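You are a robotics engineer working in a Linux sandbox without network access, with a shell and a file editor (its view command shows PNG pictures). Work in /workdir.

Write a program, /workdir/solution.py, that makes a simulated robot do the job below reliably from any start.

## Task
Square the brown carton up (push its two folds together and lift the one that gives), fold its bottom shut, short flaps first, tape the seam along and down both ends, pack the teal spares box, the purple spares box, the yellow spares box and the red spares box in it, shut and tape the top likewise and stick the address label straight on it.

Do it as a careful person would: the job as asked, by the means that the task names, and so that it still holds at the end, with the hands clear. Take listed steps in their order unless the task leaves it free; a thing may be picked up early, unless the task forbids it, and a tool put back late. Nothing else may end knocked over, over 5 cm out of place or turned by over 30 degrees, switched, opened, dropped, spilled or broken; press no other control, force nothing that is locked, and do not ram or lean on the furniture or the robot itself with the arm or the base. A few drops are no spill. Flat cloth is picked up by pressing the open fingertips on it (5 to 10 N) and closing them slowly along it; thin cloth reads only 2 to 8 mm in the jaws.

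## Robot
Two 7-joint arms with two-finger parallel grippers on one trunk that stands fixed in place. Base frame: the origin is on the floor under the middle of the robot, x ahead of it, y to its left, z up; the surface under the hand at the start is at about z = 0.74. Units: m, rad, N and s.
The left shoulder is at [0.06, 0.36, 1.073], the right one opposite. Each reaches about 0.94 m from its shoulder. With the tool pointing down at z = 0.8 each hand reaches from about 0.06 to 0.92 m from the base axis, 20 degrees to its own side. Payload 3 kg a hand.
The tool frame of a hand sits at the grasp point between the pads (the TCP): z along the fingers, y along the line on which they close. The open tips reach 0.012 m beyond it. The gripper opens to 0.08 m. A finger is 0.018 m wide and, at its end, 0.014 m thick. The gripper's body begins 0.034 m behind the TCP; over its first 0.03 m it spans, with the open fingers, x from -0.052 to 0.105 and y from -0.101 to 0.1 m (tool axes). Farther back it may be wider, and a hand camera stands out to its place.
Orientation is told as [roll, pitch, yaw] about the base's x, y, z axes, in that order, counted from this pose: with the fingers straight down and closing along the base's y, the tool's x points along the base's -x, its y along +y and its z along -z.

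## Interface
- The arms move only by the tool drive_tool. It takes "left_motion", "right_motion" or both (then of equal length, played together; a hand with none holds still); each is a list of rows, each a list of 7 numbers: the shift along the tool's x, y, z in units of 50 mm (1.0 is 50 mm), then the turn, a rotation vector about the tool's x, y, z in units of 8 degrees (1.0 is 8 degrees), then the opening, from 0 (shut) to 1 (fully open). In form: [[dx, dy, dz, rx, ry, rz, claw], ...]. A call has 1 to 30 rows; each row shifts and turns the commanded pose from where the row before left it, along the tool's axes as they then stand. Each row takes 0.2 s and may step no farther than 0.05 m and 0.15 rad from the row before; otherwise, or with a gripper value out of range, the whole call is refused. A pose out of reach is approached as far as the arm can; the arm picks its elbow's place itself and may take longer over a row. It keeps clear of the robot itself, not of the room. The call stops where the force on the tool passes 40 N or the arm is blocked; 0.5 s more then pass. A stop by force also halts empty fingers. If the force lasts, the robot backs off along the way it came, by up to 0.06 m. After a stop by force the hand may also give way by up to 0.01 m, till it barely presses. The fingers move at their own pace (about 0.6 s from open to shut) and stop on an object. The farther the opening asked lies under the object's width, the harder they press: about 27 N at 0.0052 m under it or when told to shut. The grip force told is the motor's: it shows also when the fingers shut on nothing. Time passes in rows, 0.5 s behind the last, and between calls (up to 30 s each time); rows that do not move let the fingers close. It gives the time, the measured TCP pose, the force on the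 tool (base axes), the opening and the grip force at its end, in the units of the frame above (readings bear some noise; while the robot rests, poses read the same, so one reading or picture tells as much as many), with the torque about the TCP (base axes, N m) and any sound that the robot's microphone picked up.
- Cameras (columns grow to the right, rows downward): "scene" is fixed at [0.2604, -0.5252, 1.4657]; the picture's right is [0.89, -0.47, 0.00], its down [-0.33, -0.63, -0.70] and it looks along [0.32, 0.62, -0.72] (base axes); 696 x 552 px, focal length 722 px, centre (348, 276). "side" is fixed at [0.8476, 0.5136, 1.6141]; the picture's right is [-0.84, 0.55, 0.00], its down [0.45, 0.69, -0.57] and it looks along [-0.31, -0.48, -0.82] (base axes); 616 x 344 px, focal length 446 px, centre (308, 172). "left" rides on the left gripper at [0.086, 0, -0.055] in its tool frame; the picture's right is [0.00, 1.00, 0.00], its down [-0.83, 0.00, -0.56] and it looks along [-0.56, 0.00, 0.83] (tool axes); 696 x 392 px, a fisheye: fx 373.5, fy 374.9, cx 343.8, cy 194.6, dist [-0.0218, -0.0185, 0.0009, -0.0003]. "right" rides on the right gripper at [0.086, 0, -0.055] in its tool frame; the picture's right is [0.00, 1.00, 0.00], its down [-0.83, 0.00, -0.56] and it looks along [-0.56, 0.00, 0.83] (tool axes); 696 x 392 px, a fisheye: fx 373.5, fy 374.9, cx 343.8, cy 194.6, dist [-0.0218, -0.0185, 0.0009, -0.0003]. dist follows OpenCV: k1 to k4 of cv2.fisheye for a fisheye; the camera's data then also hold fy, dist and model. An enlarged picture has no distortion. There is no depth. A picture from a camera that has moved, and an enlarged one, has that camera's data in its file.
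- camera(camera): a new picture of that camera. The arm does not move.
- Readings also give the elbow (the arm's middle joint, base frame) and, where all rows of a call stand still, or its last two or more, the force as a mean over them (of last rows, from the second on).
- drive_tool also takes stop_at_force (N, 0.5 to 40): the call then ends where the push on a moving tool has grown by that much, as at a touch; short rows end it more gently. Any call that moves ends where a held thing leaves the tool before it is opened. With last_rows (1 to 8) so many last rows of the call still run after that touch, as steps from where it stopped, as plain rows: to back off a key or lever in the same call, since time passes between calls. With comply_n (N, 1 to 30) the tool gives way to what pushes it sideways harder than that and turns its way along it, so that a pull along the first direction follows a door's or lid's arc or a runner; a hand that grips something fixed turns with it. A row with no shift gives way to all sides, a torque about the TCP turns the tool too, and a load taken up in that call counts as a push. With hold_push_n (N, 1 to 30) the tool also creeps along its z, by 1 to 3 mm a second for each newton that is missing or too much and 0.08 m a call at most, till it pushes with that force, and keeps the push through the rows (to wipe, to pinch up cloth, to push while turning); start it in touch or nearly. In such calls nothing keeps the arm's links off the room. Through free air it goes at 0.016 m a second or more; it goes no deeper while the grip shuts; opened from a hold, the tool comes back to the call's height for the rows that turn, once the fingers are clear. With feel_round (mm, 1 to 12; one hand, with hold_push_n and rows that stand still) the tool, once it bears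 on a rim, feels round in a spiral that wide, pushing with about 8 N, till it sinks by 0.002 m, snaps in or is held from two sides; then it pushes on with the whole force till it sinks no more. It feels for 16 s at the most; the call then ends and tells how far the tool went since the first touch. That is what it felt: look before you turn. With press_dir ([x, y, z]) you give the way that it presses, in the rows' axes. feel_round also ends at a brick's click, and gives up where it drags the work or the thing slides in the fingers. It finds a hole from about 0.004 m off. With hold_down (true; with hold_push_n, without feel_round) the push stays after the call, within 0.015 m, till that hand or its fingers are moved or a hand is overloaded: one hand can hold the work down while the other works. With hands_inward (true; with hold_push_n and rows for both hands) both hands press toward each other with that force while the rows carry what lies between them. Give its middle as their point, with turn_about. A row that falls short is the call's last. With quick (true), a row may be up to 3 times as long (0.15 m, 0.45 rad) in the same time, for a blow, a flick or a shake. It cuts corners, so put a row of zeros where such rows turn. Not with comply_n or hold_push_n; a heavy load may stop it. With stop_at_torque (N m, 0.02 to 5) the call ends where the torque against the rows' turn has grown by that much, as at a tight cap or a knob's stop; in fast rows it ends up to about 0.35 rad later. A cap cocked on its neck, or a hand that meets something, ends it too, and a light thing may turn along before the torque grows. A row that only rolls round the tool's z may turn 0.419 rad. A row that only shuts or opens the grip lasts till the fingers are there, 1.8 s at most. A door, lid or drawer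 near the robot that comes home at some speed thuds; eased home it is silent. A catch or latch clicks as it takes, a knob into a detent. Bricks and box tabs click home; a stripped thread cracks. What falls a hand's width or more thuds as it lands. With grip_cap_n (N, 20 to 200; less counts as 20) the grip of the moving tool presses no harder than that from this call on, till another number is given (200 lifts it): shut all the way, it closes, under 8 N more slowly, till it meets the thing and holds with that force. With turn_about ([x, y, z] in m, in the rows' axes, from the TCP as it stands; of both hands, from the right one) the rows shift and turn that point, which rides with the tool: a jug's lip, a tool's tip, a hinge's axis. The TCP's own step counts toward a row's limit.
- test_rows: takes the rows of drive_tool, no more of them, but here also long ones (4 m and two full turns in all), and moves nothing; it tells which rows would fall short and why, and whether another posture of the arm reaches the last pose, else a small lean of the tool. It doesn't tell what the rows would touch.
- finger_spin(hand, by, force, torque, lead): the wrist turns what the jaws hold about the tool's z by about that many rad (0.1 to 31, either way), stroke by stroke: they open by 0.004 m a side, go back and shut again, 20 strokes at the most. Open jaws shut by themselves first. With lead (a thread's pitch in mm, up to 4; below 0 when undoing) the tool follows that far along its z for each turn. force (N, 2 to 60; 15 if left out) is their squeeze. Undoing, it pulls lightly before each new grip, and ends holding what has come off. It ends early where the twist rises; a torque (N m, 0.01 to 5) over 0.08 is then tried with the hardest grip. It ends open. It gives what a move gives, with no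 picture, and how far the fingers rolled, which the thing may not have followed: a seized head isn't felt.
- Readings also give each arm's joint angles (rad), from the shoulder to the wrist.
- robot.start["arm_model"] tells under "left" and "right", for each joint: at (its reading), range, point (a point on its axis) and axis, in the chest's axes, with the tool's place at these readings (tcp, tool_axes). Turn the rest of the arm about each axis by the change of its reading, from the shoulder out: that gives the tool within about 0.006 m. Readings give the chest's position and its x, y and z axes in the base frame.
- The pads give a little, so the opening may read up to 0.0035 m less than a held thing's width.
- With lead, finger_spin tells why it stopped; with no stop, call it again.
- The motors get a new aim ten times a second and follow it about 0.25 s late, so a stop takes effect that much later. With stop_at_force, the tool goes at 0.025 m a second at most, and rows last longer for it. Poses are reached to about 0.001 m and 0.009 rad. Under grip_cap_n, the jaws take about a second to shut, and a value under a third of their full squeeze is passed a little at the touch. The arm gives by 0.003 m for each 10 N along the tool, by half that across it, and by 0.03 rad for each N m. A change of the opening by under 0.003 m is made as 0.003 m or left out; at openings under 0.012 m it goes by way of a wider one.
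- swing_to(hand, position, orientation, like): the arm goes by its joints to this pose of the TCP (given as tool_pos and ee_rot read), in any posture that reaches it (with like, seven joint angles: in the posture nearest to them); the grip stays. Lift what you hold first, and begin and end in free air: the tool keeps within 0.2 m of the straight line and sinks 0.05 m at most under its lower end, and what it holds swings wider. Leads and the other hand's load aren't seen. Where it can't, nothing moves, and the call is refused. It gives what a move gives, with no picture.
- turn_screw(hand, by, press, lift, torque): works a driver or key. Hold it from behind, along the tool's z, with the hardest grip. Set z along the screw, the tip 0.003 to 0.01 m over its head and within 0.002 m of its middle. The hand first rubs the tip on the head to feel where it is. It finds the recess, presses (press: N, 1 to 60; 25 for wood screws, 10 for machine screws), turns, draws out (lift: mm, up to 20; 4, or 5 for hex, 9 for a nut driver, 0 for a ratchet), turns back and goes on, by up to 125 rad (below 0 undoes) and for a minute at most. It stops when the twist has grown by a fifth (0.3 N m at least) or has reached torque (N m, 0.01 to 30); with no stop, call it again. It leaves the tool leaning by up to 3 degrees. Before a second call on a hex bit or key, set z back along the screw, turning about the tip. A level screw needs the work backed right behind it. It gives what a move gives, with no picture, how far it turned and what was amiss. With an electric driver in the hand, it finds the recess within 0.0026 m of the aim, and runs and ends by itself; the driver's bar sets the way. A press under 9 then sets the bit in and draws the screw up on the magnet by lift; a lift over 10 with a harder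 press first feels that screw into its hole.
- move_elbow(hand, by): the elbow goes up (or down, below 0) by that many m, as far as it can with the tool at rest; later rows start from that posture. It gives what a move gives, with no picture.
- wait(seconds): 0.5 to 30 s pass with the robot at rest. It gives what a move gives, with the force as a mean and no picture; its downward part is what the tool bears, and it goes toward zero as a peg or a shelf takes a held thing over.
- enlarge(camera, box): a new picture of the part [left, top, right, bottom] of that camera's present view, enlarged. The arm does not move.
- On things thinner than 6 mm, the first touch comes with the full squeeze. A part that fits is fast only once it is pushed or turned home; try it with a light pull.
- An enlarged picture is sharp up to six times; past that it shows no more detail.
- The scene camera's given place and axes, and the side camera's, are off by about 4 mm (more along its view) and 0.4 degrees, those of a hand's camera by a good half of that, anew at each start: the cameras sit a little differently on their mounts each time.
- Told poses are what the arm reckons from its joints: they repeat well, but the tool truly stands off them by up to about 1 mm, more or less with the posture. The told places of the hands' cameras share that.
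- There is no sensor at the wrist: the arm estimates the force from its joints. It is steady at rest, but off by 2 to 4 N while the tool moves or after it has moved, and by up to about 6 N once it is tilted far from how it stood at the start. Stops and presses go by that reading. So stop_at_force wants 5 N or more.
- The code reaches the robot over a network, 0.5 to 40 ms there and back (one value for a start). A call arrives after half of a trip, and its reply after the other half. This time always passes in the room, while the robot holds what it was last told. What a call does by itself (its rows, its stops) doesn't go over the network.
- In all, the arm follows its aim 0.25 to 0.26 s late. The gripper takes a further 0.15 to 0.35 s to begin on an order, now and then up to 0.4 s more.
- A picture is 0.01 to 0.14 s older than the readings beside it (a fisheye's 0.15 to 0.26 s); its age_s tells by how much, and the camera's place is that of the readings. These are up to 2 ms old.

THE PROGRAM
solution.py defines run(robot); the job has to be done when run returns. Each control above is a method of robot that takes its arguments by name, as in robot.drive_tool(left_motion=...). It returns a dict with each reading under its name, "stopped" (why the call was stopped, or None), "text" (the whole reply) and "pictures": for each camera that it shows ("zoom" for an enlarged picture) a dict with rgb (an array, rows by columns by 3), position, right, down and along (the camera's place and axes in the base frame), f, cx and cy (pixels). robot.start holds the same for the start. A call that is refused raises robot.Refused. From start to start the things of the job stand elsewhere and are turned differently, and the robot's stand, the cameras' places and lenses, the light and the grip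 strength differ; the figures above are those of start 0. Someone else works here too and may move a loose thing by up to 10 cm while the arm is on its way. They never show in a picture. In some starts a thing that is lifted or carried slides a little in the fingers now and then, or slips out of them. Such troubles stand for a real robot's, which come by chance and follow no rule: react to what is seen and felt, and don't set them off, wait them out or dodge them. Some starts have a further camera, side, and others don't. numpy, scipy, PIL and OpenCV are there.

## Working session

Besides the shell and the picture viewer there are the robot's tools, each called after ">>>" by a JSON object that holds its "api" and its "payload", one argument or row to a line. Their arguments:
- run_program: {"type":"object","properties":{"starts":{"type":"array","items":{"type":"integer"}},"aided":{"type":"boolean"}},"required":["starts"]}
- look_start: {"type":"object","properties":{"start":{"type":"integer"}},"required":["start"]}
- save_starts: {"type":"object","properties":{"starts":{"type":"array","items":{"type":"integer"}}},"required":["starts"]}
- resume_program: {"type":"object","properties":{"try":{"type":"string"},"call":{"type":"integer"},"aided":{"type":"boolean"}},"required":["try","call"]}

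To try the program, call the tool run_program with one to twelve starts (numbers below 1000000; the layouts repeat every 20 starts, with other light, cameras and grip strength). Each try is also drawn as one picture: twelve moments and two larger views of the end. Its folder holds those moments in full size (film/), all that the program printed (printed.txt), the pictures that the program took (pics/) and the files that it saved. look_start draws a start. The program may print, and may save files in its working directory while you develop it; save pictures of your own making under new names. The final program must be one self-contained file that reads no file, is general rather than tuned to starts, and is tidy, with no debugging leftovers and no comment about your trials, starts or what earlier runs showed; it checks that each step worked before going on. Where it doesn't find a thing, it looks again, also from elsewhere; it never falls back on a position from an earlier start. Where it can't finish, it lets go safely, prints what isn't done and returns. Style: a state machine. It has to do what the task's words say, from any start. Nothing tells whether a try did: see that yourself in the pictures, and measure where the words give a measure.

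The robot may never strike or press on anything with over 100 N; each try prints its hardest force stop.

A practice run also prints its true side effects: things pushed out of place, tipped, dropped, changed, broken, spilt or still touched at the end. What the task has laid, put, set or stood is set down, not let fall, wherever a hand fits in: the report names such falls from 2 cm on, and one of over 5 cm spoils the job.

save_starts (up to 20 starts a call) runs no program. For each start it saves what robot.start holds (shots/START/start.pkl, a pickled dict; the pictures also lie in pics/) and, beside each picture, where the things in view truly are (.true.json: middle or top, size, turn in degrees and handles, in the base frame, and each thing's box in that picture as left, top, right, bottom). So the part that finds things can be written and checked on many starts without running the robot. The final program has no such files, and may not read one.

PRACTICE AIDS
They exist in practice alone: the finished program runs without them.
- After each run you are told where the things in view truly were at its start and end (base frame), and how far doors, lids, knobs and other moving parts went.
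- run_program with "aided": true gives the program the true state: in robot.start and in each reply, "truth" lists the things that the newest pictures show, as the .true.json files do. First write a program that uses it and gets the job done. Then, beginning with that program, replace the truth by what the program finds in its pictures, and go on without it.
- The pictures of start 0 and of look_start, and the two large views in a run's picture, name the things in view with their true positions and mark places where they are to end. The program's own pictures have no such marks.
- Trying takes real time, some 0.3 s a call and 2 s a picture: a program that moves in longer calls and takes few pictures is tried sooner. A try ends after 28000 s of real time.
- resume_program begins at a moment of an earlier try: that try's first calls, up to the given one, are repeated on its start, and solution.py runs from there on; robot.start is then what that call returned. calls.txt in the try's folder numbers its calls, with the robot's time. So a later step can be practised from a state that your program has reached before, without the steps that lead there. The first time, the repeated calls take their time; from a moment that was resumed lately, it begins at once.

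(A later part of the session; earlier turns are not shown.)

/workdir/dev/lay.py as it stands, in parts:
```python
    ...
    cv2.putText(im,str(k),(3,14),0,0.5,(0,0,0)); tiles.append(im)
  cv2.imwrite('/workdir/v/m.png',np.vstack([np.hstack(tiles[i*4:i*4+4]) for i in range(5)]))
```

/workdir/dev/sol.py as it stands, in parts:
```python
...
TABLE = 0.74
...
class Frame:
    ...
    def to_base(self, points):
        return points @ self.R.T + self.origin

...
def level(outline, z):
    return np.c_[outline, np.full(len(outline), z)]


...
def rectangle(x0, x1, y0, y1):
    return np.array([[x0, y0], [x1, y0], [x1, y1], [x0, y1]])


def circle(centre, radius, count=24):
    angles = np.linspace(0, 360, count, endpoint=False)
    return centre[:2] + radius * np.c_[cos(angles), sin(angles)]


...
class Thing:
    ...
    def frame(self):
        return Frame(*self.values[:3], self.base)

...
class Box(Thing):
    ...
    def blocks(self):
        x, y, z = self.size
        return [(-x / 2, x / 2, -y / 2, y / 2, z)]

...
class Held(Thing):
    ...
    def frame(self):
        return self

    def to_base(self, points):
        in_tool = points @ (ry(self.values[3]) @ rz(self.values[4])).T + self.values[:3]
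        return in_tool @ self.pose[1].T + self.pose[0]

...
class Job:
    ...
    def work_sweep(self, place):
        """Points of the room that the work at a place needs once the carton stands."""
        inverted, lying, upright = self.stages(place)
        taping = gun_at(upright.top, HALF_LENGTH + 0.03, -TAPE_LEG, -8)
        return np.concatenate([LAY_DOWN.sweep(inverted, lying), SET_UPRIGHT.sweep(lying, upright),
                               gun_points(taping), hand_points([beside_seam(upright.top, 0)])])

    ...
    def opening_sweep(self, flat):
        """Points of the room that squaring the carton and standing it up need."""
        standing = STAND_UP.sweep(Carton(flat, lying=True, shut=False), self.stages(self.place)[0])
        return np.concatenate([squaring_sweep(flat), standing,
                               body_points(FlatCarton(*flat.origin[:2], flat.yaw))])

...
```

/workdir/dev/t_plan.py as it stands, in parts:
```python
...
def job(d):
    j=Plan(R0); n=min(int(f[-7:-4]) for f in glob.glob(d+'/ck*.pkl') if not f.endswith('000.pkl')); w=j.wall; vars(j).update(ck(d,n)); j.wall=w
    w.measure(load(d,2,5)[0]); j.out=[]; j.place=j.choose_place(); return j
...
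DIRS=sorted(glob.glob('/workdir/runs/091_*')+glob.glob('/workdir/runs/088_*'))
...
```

```bash
cd /workdir; cat runs/092_start28/log.txt | cut -c1-200 | head -80; cat runs/092_start30/log.txt | cut -c1-200; grep drag runs/092_start30/trace.txt | cut -c1-330
```

```text
[0|0s] survey
     place [0.535 -0.09] [1.3 0.6 -6.2 -0.2 -0.0 -0.1] [-1.3 2.5 -1.2 -0.0 -0.2 0.4] Leaflet[0.801 0.091] [-10.6] s0.94
[16|26s] clear
     24 near Gun[0.574 -0.316] [18.8] s0.93 err[-0.7 1.4 0.8]
     26 near Gun[0.574 -0.316] [18.9] s0.89 err[-0.6 1.2 0.9]
     32 held Gun [-0.0 0.2 -0.8 0.4 1.0] s0.91 true[-0.0 0.0 -0.0] tilt0
     35 held Gun [0.0 0.9 0.4 1.6 -0.4] s0.95 true[-0.0 1.0 1.0] tilt66
[42|71s] clear
[55|90s] clear
     63 near teal[0.557 0.429] [-63.7] s1.00 err[-0.1 -1.3 0.3]
     67 held teal [-0.4 1.0 3.0 0.3 -0.2] s1.00 true[-1.0 -0.0 0.0] tilt0
    68 pick_up:1348 drive_tool  stopped in row 6 (left hand): the held thing left the tool; the commanded pose is now the measured o 
!! clear: stopped in row 6 (left hand): the held thing left the tool; the commanded pose is now the measured one
!! letting go: the left hand has lost what it held
[74|124s] clear
     80 find teal[0.533 0.462] [-63.7] s0.67 err[-4.7 -3.2 0.3]
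     82 near yellow[0.479 0.367] [-18.1] s0.70 err[1.5 -0.3 -0.1]
     86 held yellow [-1.6 1.4 1.6 -0.6 0.1] s1.00 true[-1.0 0.0 -0.0] tilt0
     89 held yellow [-2.1 1.2 2.1 -0.2 0.1] s1.00 true[-0.0 1.0 0.0] tilt0
[96|163s] clear
     104 near yellow[0.48 0.38] [89.7] s0.75 err[1.2 -0.0 -0.3]
     108 held yellow [-1.6 1.3 0.9 0.9 -0.0] s1.00 true[0.0 0.0 -1.0] tilt0
     111 held yellow [-1.6 1.0 1.3 -0.3 -0.0] s1.00 true[-0.0 0.0 -0.0] tilt0
[118|200s] clear
     126 near yellow[0.48 0.38] [180.0] s0.78 err[1.3 -0.2 0.0]
     130 held yellow [-1.3 0.9 1.9 0.1 -0.4] s1.00 true[1.0 -1.0 0.0] tilt1
     133 held yellow [-1.7 0.8 2.3 -0.3 -0.3] s1.00 true[-1.0 -0.0 -0.0] tilt1
[140|238s] clear
     148 near yellow[0.48 0.38] [270.1] s0.75 err[1.0 0.9 0.1]
     152 held yellow [-1.8 1.1 1.9 -0.3 -0.4] s1.00 true[-1.0 -1.0 0.0] tilt0
     155 held yellow [-1.4 1.1 1.8 -0.1 -0.3] s1.00 true[0.0 -0.0 -0.0] tilt0
[162|275s] clear
     170 near yellow[0.48 0.38] [360.3] s0.77 err[1.1 0.3 0.3]
     174 held yellow [-1.3 1.4 2.4 0.1 -0.3] s1.00 true[0.0 0.0 0.0] tilt0
     177 held yellow [-1.3 1.2 2.4 0.0 -0.4] s1.00 true[0.0 0.0 1.0] tilt0
[184|312s] clear
     192 near yellow[0.48 0.38] [450.1] s0.75 err[0.8 0.8 0.1]
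     196 held yellow [-1.2 1.2 1.9 -1.2 0.6] s1.00 true[-0.0 0.0 0.0] tilt0
     199 held yellow [-1.9 1.0 2.0 -0.3 0.5] s1.00 true[-0.0 0.0 0.0] tilt0
[206|350s] clear
     214 near yellow[0.479 0.38] [540.2] s0.77 err[1.3 0.3 0.2]
     218 held yellow [-2.1 1.3 1.7 -0.6 0.0] s1.00 true[-1.0 0.0 -0.0] tilt0
     221 held yellow [-2.1 0.9 2.0 -0.5 -0.3] s1.00 true[-1.0 -0.0 0.0] tilt1
[228|388s] clear
     236 near yellow[0.481 0.38] [630.0] s0.77 err[1.6 0.2 -0.0]
     240 held yellow [-2.0 1.2 2.2 -1.0 0.2] s1.00 true[-0.0 -0.0 0.0] tilt0
     243 held yellow [-2.0 1.0 2.3 -0.5 0.2] s1.00 true[-1.0 1.0 0.0] tilt0
[250|427s] clear
     258 near yellow[0.48 0.38] [720.2] s0.75 err[1.0 0.4 0.2]
     262 held yellow [-1.3 1.2 1.2 -0.9 0.2] s1.00 true[-0.0 0.0 -1.0] tilt0
     265 held yellow [-1.6 1.0 1.3 -0.4 0.3] s1.00 true[-0.0 0.0 -1.0] tilt0
[272|465s] clear
     280 near yellow[0.48 0.38] [809.8] s0.76 err[1.5 0.1 -0.2]
     284 held yellow [-1.0 1.0 2.3 -0.7 -0.8] s1.00 true[0.0 -1.0 1.0] tilt1
     287 held yellow [-1.2 1.1 2.9 -0.2 -0.9] s1.00 true[0.0 -0.0 1.0] tilt1
[294|502s] clear
     302 near yellow[0.479 0.38] [900.0] s0.76 err[1.2 -0.0 0.0]
     306 held yellow [-1.6 0.9 1.7 -0.3 0.2] s1.00 true[0.0 -1.0 -0.0] tilt0
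     309 held yellow [-1.8 1.1 1.8 -0.1 0.1] s1.00 true[-0.0 0.0 0.0] tilt0
[316|539s] clear
     324 near yellow[0.479 0.381] [990.1] s0.75 err[0.4 0.2 0.1]
     328 held yellow [-1.9 1.2 2.4 -1.4 -0.2] s1.00 true[-0.0 -0.0 1.0] tilt0
     331 held yellow [-2.4 1.3 2.8 0.3 -0.1] s1.00 true[-1.0 1.0 1.0] tilt0
[338|576s] clear
     346 near yellow[0.479 0.381] [1080.2] s0.78 err[0.4 1.2 0.2]
     350 held yellow [-2.6 1.3 1.2 -0.1 -0.0] s1.00 true[-1.0 0.0 -1.0] tilt0
     353 held yellow [-2.3 0.9 2.0 -0.3 0.2] s1.00 true[-1.0 -0.0 -1.0] tilt0
[360|612s] clear
     368 near yellow[0.481 0.38] [1170.2] s0.75 err[1.1 0.3 0.2]
     372 held yellow [-1.0 1.3 1.9 0.0 0.2] s1.00 true[0.0 1.0 -0.0] tilt0
     375 held yellow [-1.5 1.1 1.9 0.2 -0.0] s1.00 true[1.0 0.0 0.0] tilt0
[382|650s] clear
     390 near yellow[0.479 0.381] [1260.2] s0.75 err[0.4 0.7 0.2]
     394 held yellow [-1.4 1.0 0.9 -0.2 -0.4] s1.00 true[-0.0 0.0 -1.0] tilt0
     397 held yellow [-1.4 1.0 1.6 -0.6 -0.3] s1.00 true[-0.0 -0.0 -0.0] tilt1
!! Not done: square the carton up, fold its bottom shut, tape its bottom, pack the boxes, fold its top shut, tape its top, stick the label on
END done 0 {('clear', 0, 4): 19} 687s
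[0|0s] survey
     place [0.535 -0.09] [-2.1 0.3 0.5 -0.4 0.3 0.3] [0.5 2.3 2.0 0.0 -0.0 0.2] Leaflet[0.831 -0.167] [-5.5] s0.99
[16|26s] clear
[30|52s] clear
[38|60s] square
END done 0 {} 60s
23 36s clear:1570>drag:1532 L[0.566 -0.026 0.805] F[0.3 -0.6 0.9] T[-0.01 0.03 0.13] w0.04 g0.0 q[0.4 0.6 0.2 1.9 0.1 0.6 -1.4] el[0.28 0.24 1.28] R[0.514 -0.193 0.806] F[1.1 -0.1 1.0] T[0.08 0.1 -0.06] w0.04 g0.1 q[0.1 0.3 0.2 2.5 0.3 0.2 -1.2] el[0.24 -0.32 1.34]  
24 38s clear:1570>drag:1533 L[0.565 -0.033 0.765] F[1.5 1.4 4.3] T[-0.03 0.15 0.1] w0.0399 g0.0 q[0.5 0.7 0.2 1.9 0.1 0.5 -1.4] el[0.3 0.22 1.25] R[0.516 -0.186 0.766] F[0.9 -2.8 6.8] T[0.02 0.13 -0.06] w0.0398 g0.1 q[0.1 0.5 0.2 2.4 0.3 0.1 -1.2] el[0.27 -0.31 1.32]  
25 42s clear:1570>drag:1534 L[0.549 -0.03 0.764] F[3.7 4.0 17.6] T[0.33 0.3 0.08] w0.0398 g0.0 q[0.5 0.7 0.1 2.0 0.1 0.4 -1.1] el[0.29 0.22 1.26] R[0.534 -0.189 0.766] F[-9.6 -6.2 27.0] T[-0.01 0.1 -0.08] w0.04 g0.3 q[0.1 0.5 0.2 2.4 0.2 0.2 -1.4] el[0.28 -0.32 1.31]  
26 43s clear:1570>drag:1535 L[0.546 -0.022 0.805] F[0.6 -0.5 0.9] T[-0.15 0.23 0.07] w0.04 g0.0 q[0.5 0.6 0.1 2.0 0.2 0.5 -1.2] el[0.27 0.23 1.29] R[0.533 -0.197 0.806] F[-1.2 -0.8 2.6] T[0.15 -0.01 -0.09] w0.04 g0.1 q[0.0 0.4 0.3 2.4 0.2 0.3 -1.4] el[0.25 -0.33 1.34]  
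```

View /workdir/runs/092_start28/film.png

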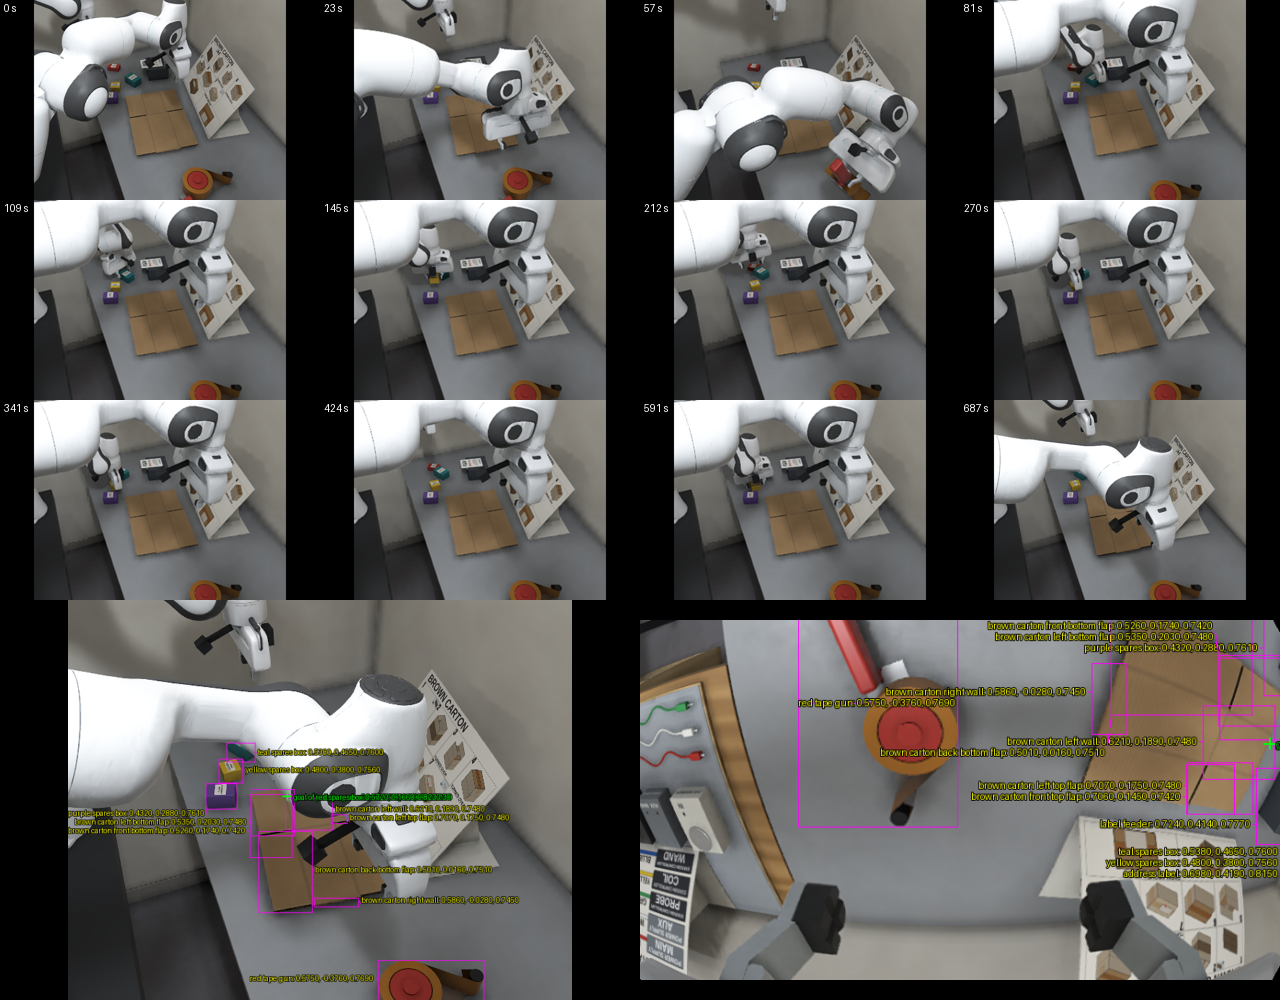

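```bash
cd /workdir; sed -n 1,200p runs/092_start28/trace.txt | awk '$1>=44 && $1<=74' | cut -c1-260; cat dev/t_plan.py
```

```text
46 75s overview:1261>look:1255 L[0.562 0.26 1.202] F[0.1 0.1 0.1] T[0.09 -0.02 0.08] w0.0799 g0.0 q[0.2 -0.1 -0.0 1.8 0.0 1.6 0.2] el[0.12 0.35 1.39] R[0.563 -0.26 1.202] F[-0.8 -0.7 -0.4] T[0.05 -0.09 -0.03] w0.0799 g0.1 q[-0.1 -0.1 0.2 1.8 0.0 1.6 0.2] el[0.
49 79s drag_box:1524>drag:1532 L[0.594 0.353 0.841] F[1.3 -1.0 0.0] T[0.21 -0.04 -0.02] w0.0 g33.6 q[0.1 0.4 -0.1 2.3 0.0 0.5 -0.0] el[0.25 0.35 1.34]  
50 81s drag_box:1524>drag:1533 L[0.595 0.354 0.799] F[1.0 -0.7 -0.1] T[0.16 -0.01 0.06] w0.0 g33.0 q[0.1 0.5 -0.1 2.3 0.1 0.4 -0.1] el[0.27 0.34 1.32]  
51 85s drag_box:1524>drag:1534 L[0.568 0.408 0.792] F[1.2 -3.0 2.4] T[0.21 -0.2 0.05] w0.0 g33.0 q[0.0 0.4 -0.1 2.3 0.1 0.4 -0.2] el[0.27 0.36 1.33]  
52 86s drag_box:1524>drag:1535 L[0.568 0.407 0.84] F[1.0 -1.0 -1.5] T[0.11 0.04 0.03] w0.0 g33.0 q[0.0 0.3 -0.1 2.4 0.1 0.5 -0.1] el[0.23 0.36 1.35]  
53 88s rest:256 L[0.567 0.407 1.071] F[1.5 1.0 -1.4] T[-0.17 -0.03 -0.09] w0.0 g33.0 q[0.0 -0.1 -0.1 2.2 -0.0 1.0 -0.1] el[0.1 0.37 1.4]  
54 89s rest:258 L[0.539 0.3 1.09] F[-0.3 -0.7 -0.6] T[0.09 -0.16 0.03] w0.0 g33.6 q[0.1 -0.2 -0.0 2.3 -0.0 1.1 0.1] el[0.07 0.36 1.4]  
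55 90s rest:258 R[0.54 -0.3 1.09] F[-1.8 0.7 -1.2] T[-0.2 -0.05 -0.05] w0.0799 g0.0 q[-0.1 -0.2 0.2 2.2 0.0 1.1 0.1] el[0.08 -0.35 1.4]  
56 93s overview:1261>look:1255 L[0.524 0.261 1.183] F[0.1 -0.6 2.0] T[0.14 -0.21 -0.06] w0.0796 g0.2 q[0.2 0.0 -0.0 1.7 0.1 1.9 0.2] el[0.16 0.34 1.38] R[0.522 -0.26 1.182] F[-2.0 0.8 -2.1] T[-0.1 -0.04 0.05] w0.0799 g0.1 q[-0.0 0.0 0.2 1.7 0.1 1.9 0.2] el[0.1
59 95s overview:1261>look:1255 L[0.564 0.261 1.203] F[-0.7 -0.3 -0.4] T[0.05 -0.25 -0.06] w0.0796 g0.1 q[0.2 -0.0 -0.0 1.8 0.0 1.6 0.2] el[0.13 0.35 1.39] R[0.562 -0.261 1.202] F[-1.2 -1.0 -1.1] T[-0.03 -0.16 -0.02] w0.0799 g0.1 q[-0.0 -0.1 0.2 1.8 0.0 1.6 0.2
62 102s take_box:1395>look:1255 L[0.529 0.487 0.895] F[-0.7 3.5 -1.2] T[-0.4 -0.21 0.03] w0.0796 g0.0 q[-0.1 0.1 -0.2 2.4 0.7 0.7 1.2] el[0.18 0.39 1.38]  
64 103s take_box:1400>reach_down:1335 L[0.537 0.467 0.839] F[-1.8 1.2 0.4] T[-0.14 -0.17 0.1] w0.0677 g0.1 q[-0.1 0.3 -0.2 2.4 0.8 0.5 1.1] el[0.22 0.39 1.35]  
65 107s take_box:1400>reach_down:1336 L[0.548 0.446 0.773] F[-0.1 0.4 1.4] T[-0.01 0.0 -0.01] w0.0677 g0.2 q[-0.1 0.5 -0.1 2.3 1.0 0.4 0.9] el[0.27 0.38 1.32]  
66 109s take_box:1401>pick_up:1342 L[0.548 0.446 0.773] F[-0.8 0.8 1.9] T[-0.06 -0.17 0.07] w0.0482 g42.6 q[-0.1 0.5 -0.1 2.3 1.0 0.4 0.9] el[0.27 0.38 1.32]  
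68 111s take_box:1401>pick_up:1348 L[0.539 0.464 0.83] F[-3.1 -0.2 -0.3] T[0.02 -0.39 0.14] w0.04 g0.2 q[-0.1 0.3 -0.2 2.4 0.9 0.5 1.0] el[0.23 0.38 1.35]  stopped in row 6 (left hand): the held thing left the tool; the commanded pose is now the measured one
69 112s let_go:1237 L[0.544 0.454 0.797] F[-0.8 0.0 2.6] T[0.09 -0.13 -0.06] w0.0 g31.5 q[-0.1 0.4 -0.1 2.4 1.0 0.5 1.0] el[0.26 0.38 1.33]  
70 114s let_go:1238 R[0.566 -0.261 1.226] F[-1.0 0.1 -1.7] T[-0.11 -0.06 -0.13] w0.0799 g0.1 q[-0.0 -0.0 0.2 1.7 0.0 1.6 0.2] el[0.13 -0.34 1.39]  
71 118s let_go:1241>put_down:1373 L[0.539 0.464 0.859] F[-1.3 -0.6 -0.5] T[0.06 -0.14 0.07] w0.0 g31.5 q[-0.0 0.2 -0.2 2.4 0.8 0.6 1.1] el[0.21 0.38 1.36]  
72 120s let_go:1242>rest:256 L[0.538 0.465 1.071] F[-1.1 0.0 -0.3] T[0.04 -0.1 0.05] w0.0 g31.3 q[-0.0 -0.2 -0.3 2.3 0.3 1.0 1.5] el[0.07 0.38 1.4]  
73 122s let_go:1242>rest:258 L[0.54 0.3 1.091] F[1.1 -1.8 -0.4] T[0.34 0.16 -0.07] w0.0 g31.3 q[0.2 -0.2 -0.1 2.2 -0.0 1.1 0.1] el[0.08 0.36 1.4]  
74 124s let_go:1242>rest:258 R[0.54 -0.3 1.091] F[1.0 1.1 -0.4] T[-0.06 0.14 -0.09] w0.0799 g0.1 q[-0.1 -0.2 0.2 2.2 0.0 1.1 0.1] el[0.08 -0.35 1.4]  
from w import *
import io,contextlib
from multiprocessing import Pool
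class R0:
    start={h+k:v for h in HANDS for k,v in (('_grip_width',.08),('_ee_rot',[0,0,0]),('_tool_pos',[.5,0,1]))}
class Plan(Job):
    def locate(s,*a): pass
    def take_box(s,box,packing,obs): s.b=box; s.g=best_grasp(box,packing,obs)
    def put_down(s,m): s.out.append(f'{s.b.colour[0]}({m.values[0]:.2f},{m.values[1]:.2f})'); s.b.values[:]=m.values
    def shift_gun(s,d): s.out.append(f'gun{d:.2f}'); s.gun.values[1]-=d
    def drag(s,hand,a,b):
        if hand=='right': s.carton.values[:]=*b.p[:2],twist('right',b); s.out.append('flat(%.2f,%.2f,%.0f)'%tuple(s.carton.values))
        else:
            box=min(s.boxes,key=lambda x:np.linalg.norm(x.values[:2]-a.p[:2])); box.values[:2]+=(b.p-a.p)[:2]; s.out.append('DRAG'+box.colour[0])
def job(d):
    j=Plan(R0); n=min(int(f[-7:-4]) for f in glob.glob(d+'/ck*.pkl') if not f.endswith('000.pkl')); w=j.wall; vars(j).update(ck(d,n)); j.wall=w
    w.measure(load(d,2,5)[0]); j.out=[]; j.place=j.choose_place(); return j
def plan(j):
    try:
        for k in range(16):
            if j.clear().__name__!='clear': break
        else: j.out.append('ENDLESS')
        up=j.stages(j.place)[2]
        while j.boxes:
            if best_grasp(j.boxes[0],True,[up,*j.others(j.boxes[0])]) is None: j.out.append('NOPACK')
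            j.boxes.pop(0)
    except Trouble as e: j.out.append('TROUBLE '+str(e))
    return ' '.join(j.out)
def one(d):
    t=time.time(); j=job(d); return f'{d[-7:]} {j.place.origin[:2]} {plan(j)} {time.time()-t:.0f}s'
DIRS=sorted(glob.glob('/workdir/runs/091_*')+glob.glob('/workdir/runs/088_*'))
if __name__=='__main__':
    for l in Pool(4).map(one,DIRS): print(l)
```

```bash
cd /workdir/dev; cat w.py; cat > t_draw.py <<'E'
from t_plan import *
def draw(j,pts=None,S=700):
    im=np.full((int(.75*S),int(1.3*S),3),255,np.uint8)
    def px(p): return np.round(np.c_[(0.72-p[:,1])*S,(1.0-p[:,0])*S]).astype(np.int32)
    if pts is not None:
        for p in px(pts[pts[:,2]<TABLE+.045]): cv2.circle(im,tuple(map(int,p)),1,(170,170,170),-1)
    col={'teal':(128,128,0),'purple':(160,0,120),'yellow':(0,200,220),'red':(0,0,220)}
    for t in [j.carton,j.label,j.gun,j.wall,j.leaflet,*j.boxes]:
        for x0,x1,y0,y1,h in t.blocks[:1] if t is j.leaflet else t.blocks:
            cv2.polylines(im,[px(t.frame.to_base(level(rectangle(x0,x1,y0,y1),0)))],True,col.get(getattr(t,'colour',''),(0,0,0)),2 if hasattr(t,'colour') else 1)
    return im
if __name__=='__main__':
    ims=[]
    for d in DIRS:
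        j=job(d); im=draw(j,np.concatenate([j.opening_sweep(j.carton.frame),j.work_sweep(j.place)]),S=300); cv2.putText(im,d[-7:],(5,215),0,.5,(0,0,0)); ims.append(im)
    while len(ims)%4: ims.append(ims[0]*0)
    cv2.imwrite('/workdir/v/m.png',np.vstack([np.hstack(ims[k:k+4]) for k in range(0,len(ims),4)]))
E
python3 t_draw.py
```

```text
"""offline helpers: load saved views of a run"""
import sys,pickle,glob,time; sys.path.insert(0,'/workdir/dev')
from sol import *
np.set_printoptions(precision=4,suppress=True,linewidth=200)
def rundir(run,start=None): return sorted(glob.glob(f'/workdir/runs/{int(run):03d}_start{start if start is not None else "*"}'))[0]
def load(d,*ns):
    vs=[];T={}
    for n in ns:
        pic,mount,grey,pose,width,t=pickle.load(open(f'{d}/view{n:03d}.pkl','rb')); e=Eye(); e.values=mount; e.grey=grey
        vs.append(View(pic,e,pose,width)); T.update(t)
    return vs,T
def draw(v,things,k=1.5,flip=True):
    im=cv2.resize(v.picture['rgb'][...,::-1],None,fx=k,fy=k,interpolation=cv2.INTER_CUBIC); im[cv2.resize(v.open,im.shape[1::-1])<.5]//=2
    for t in things:
        for j in range(len(t.parts())):
            o=Outline(t,j,v,3)
            for a in getattr(o,'missing',[]): cv2.circle(im,tuple(np.round((a+.5)*k-.5).astype(int)),1,(255,0,255),-1)
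            if len(o.edge):
                for a,e in zip(o.pixels(),o.errors()): cv2.circle(im,tuple(np.round((a+.5)*k-.5).astype(int)),1,(0,255,0) if abs(e)<1 else (0,0,255) if e>0 else (255,0,0),-1)
    return im[::-1,::-1].copy() if flip and v.picture['down'][2]>0 else im
def save(ims,cols=2,name='m'):
    while len(ims)%cols: ims.append(ims[0]*0)
    cv2.imwrite(f'/workdir/v/{name}.png',np.vstack([np.hstack(ims[i:i+cols]) for i in range(0,len(ims),cols)]))
def ck(d,n): return pickle.load(open(f'{d}/ck{n:03d}.pkl','rb'))[1]
_oi=Outline.__init__
def draw2(v,things,k=2,box=None):
    im=cv2.resize(v.picture['rgb'][...,::-1],None,fx=k,fy=k,interpolation=cv2.INTER_CUBIC); im[cv2.resize(v.open,im.shape[1::-1])<.5]//=2
    for t in things:
        for c,f in t.parts():
            m=cv2.resize(v.cover(t.frame.to_base(f)),im.shape[1::-1],interpolation=cv2.INTER_LINEAR)>.5
            cs,_=cv2.findContours(m.astype(np.uint8),cv2.RETR_LIST,cv2.CHAIN_APPROX_NONE)
            for q in cs:
                for p in q[::4,0]: im[p[1],p[0]]=(0,255,0)
    if box is not None:
        c=(v.project(box[0])*k).astype(int); h=box[1]; im=cv2.copyMakeBorder(im,h,h,h,h,0)[c[1]:c[1]+2*h,c[0]:c[0]+2*h]
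    return im[::-1,::-1].copy() if v.picture['down'][2]>0 else im
```

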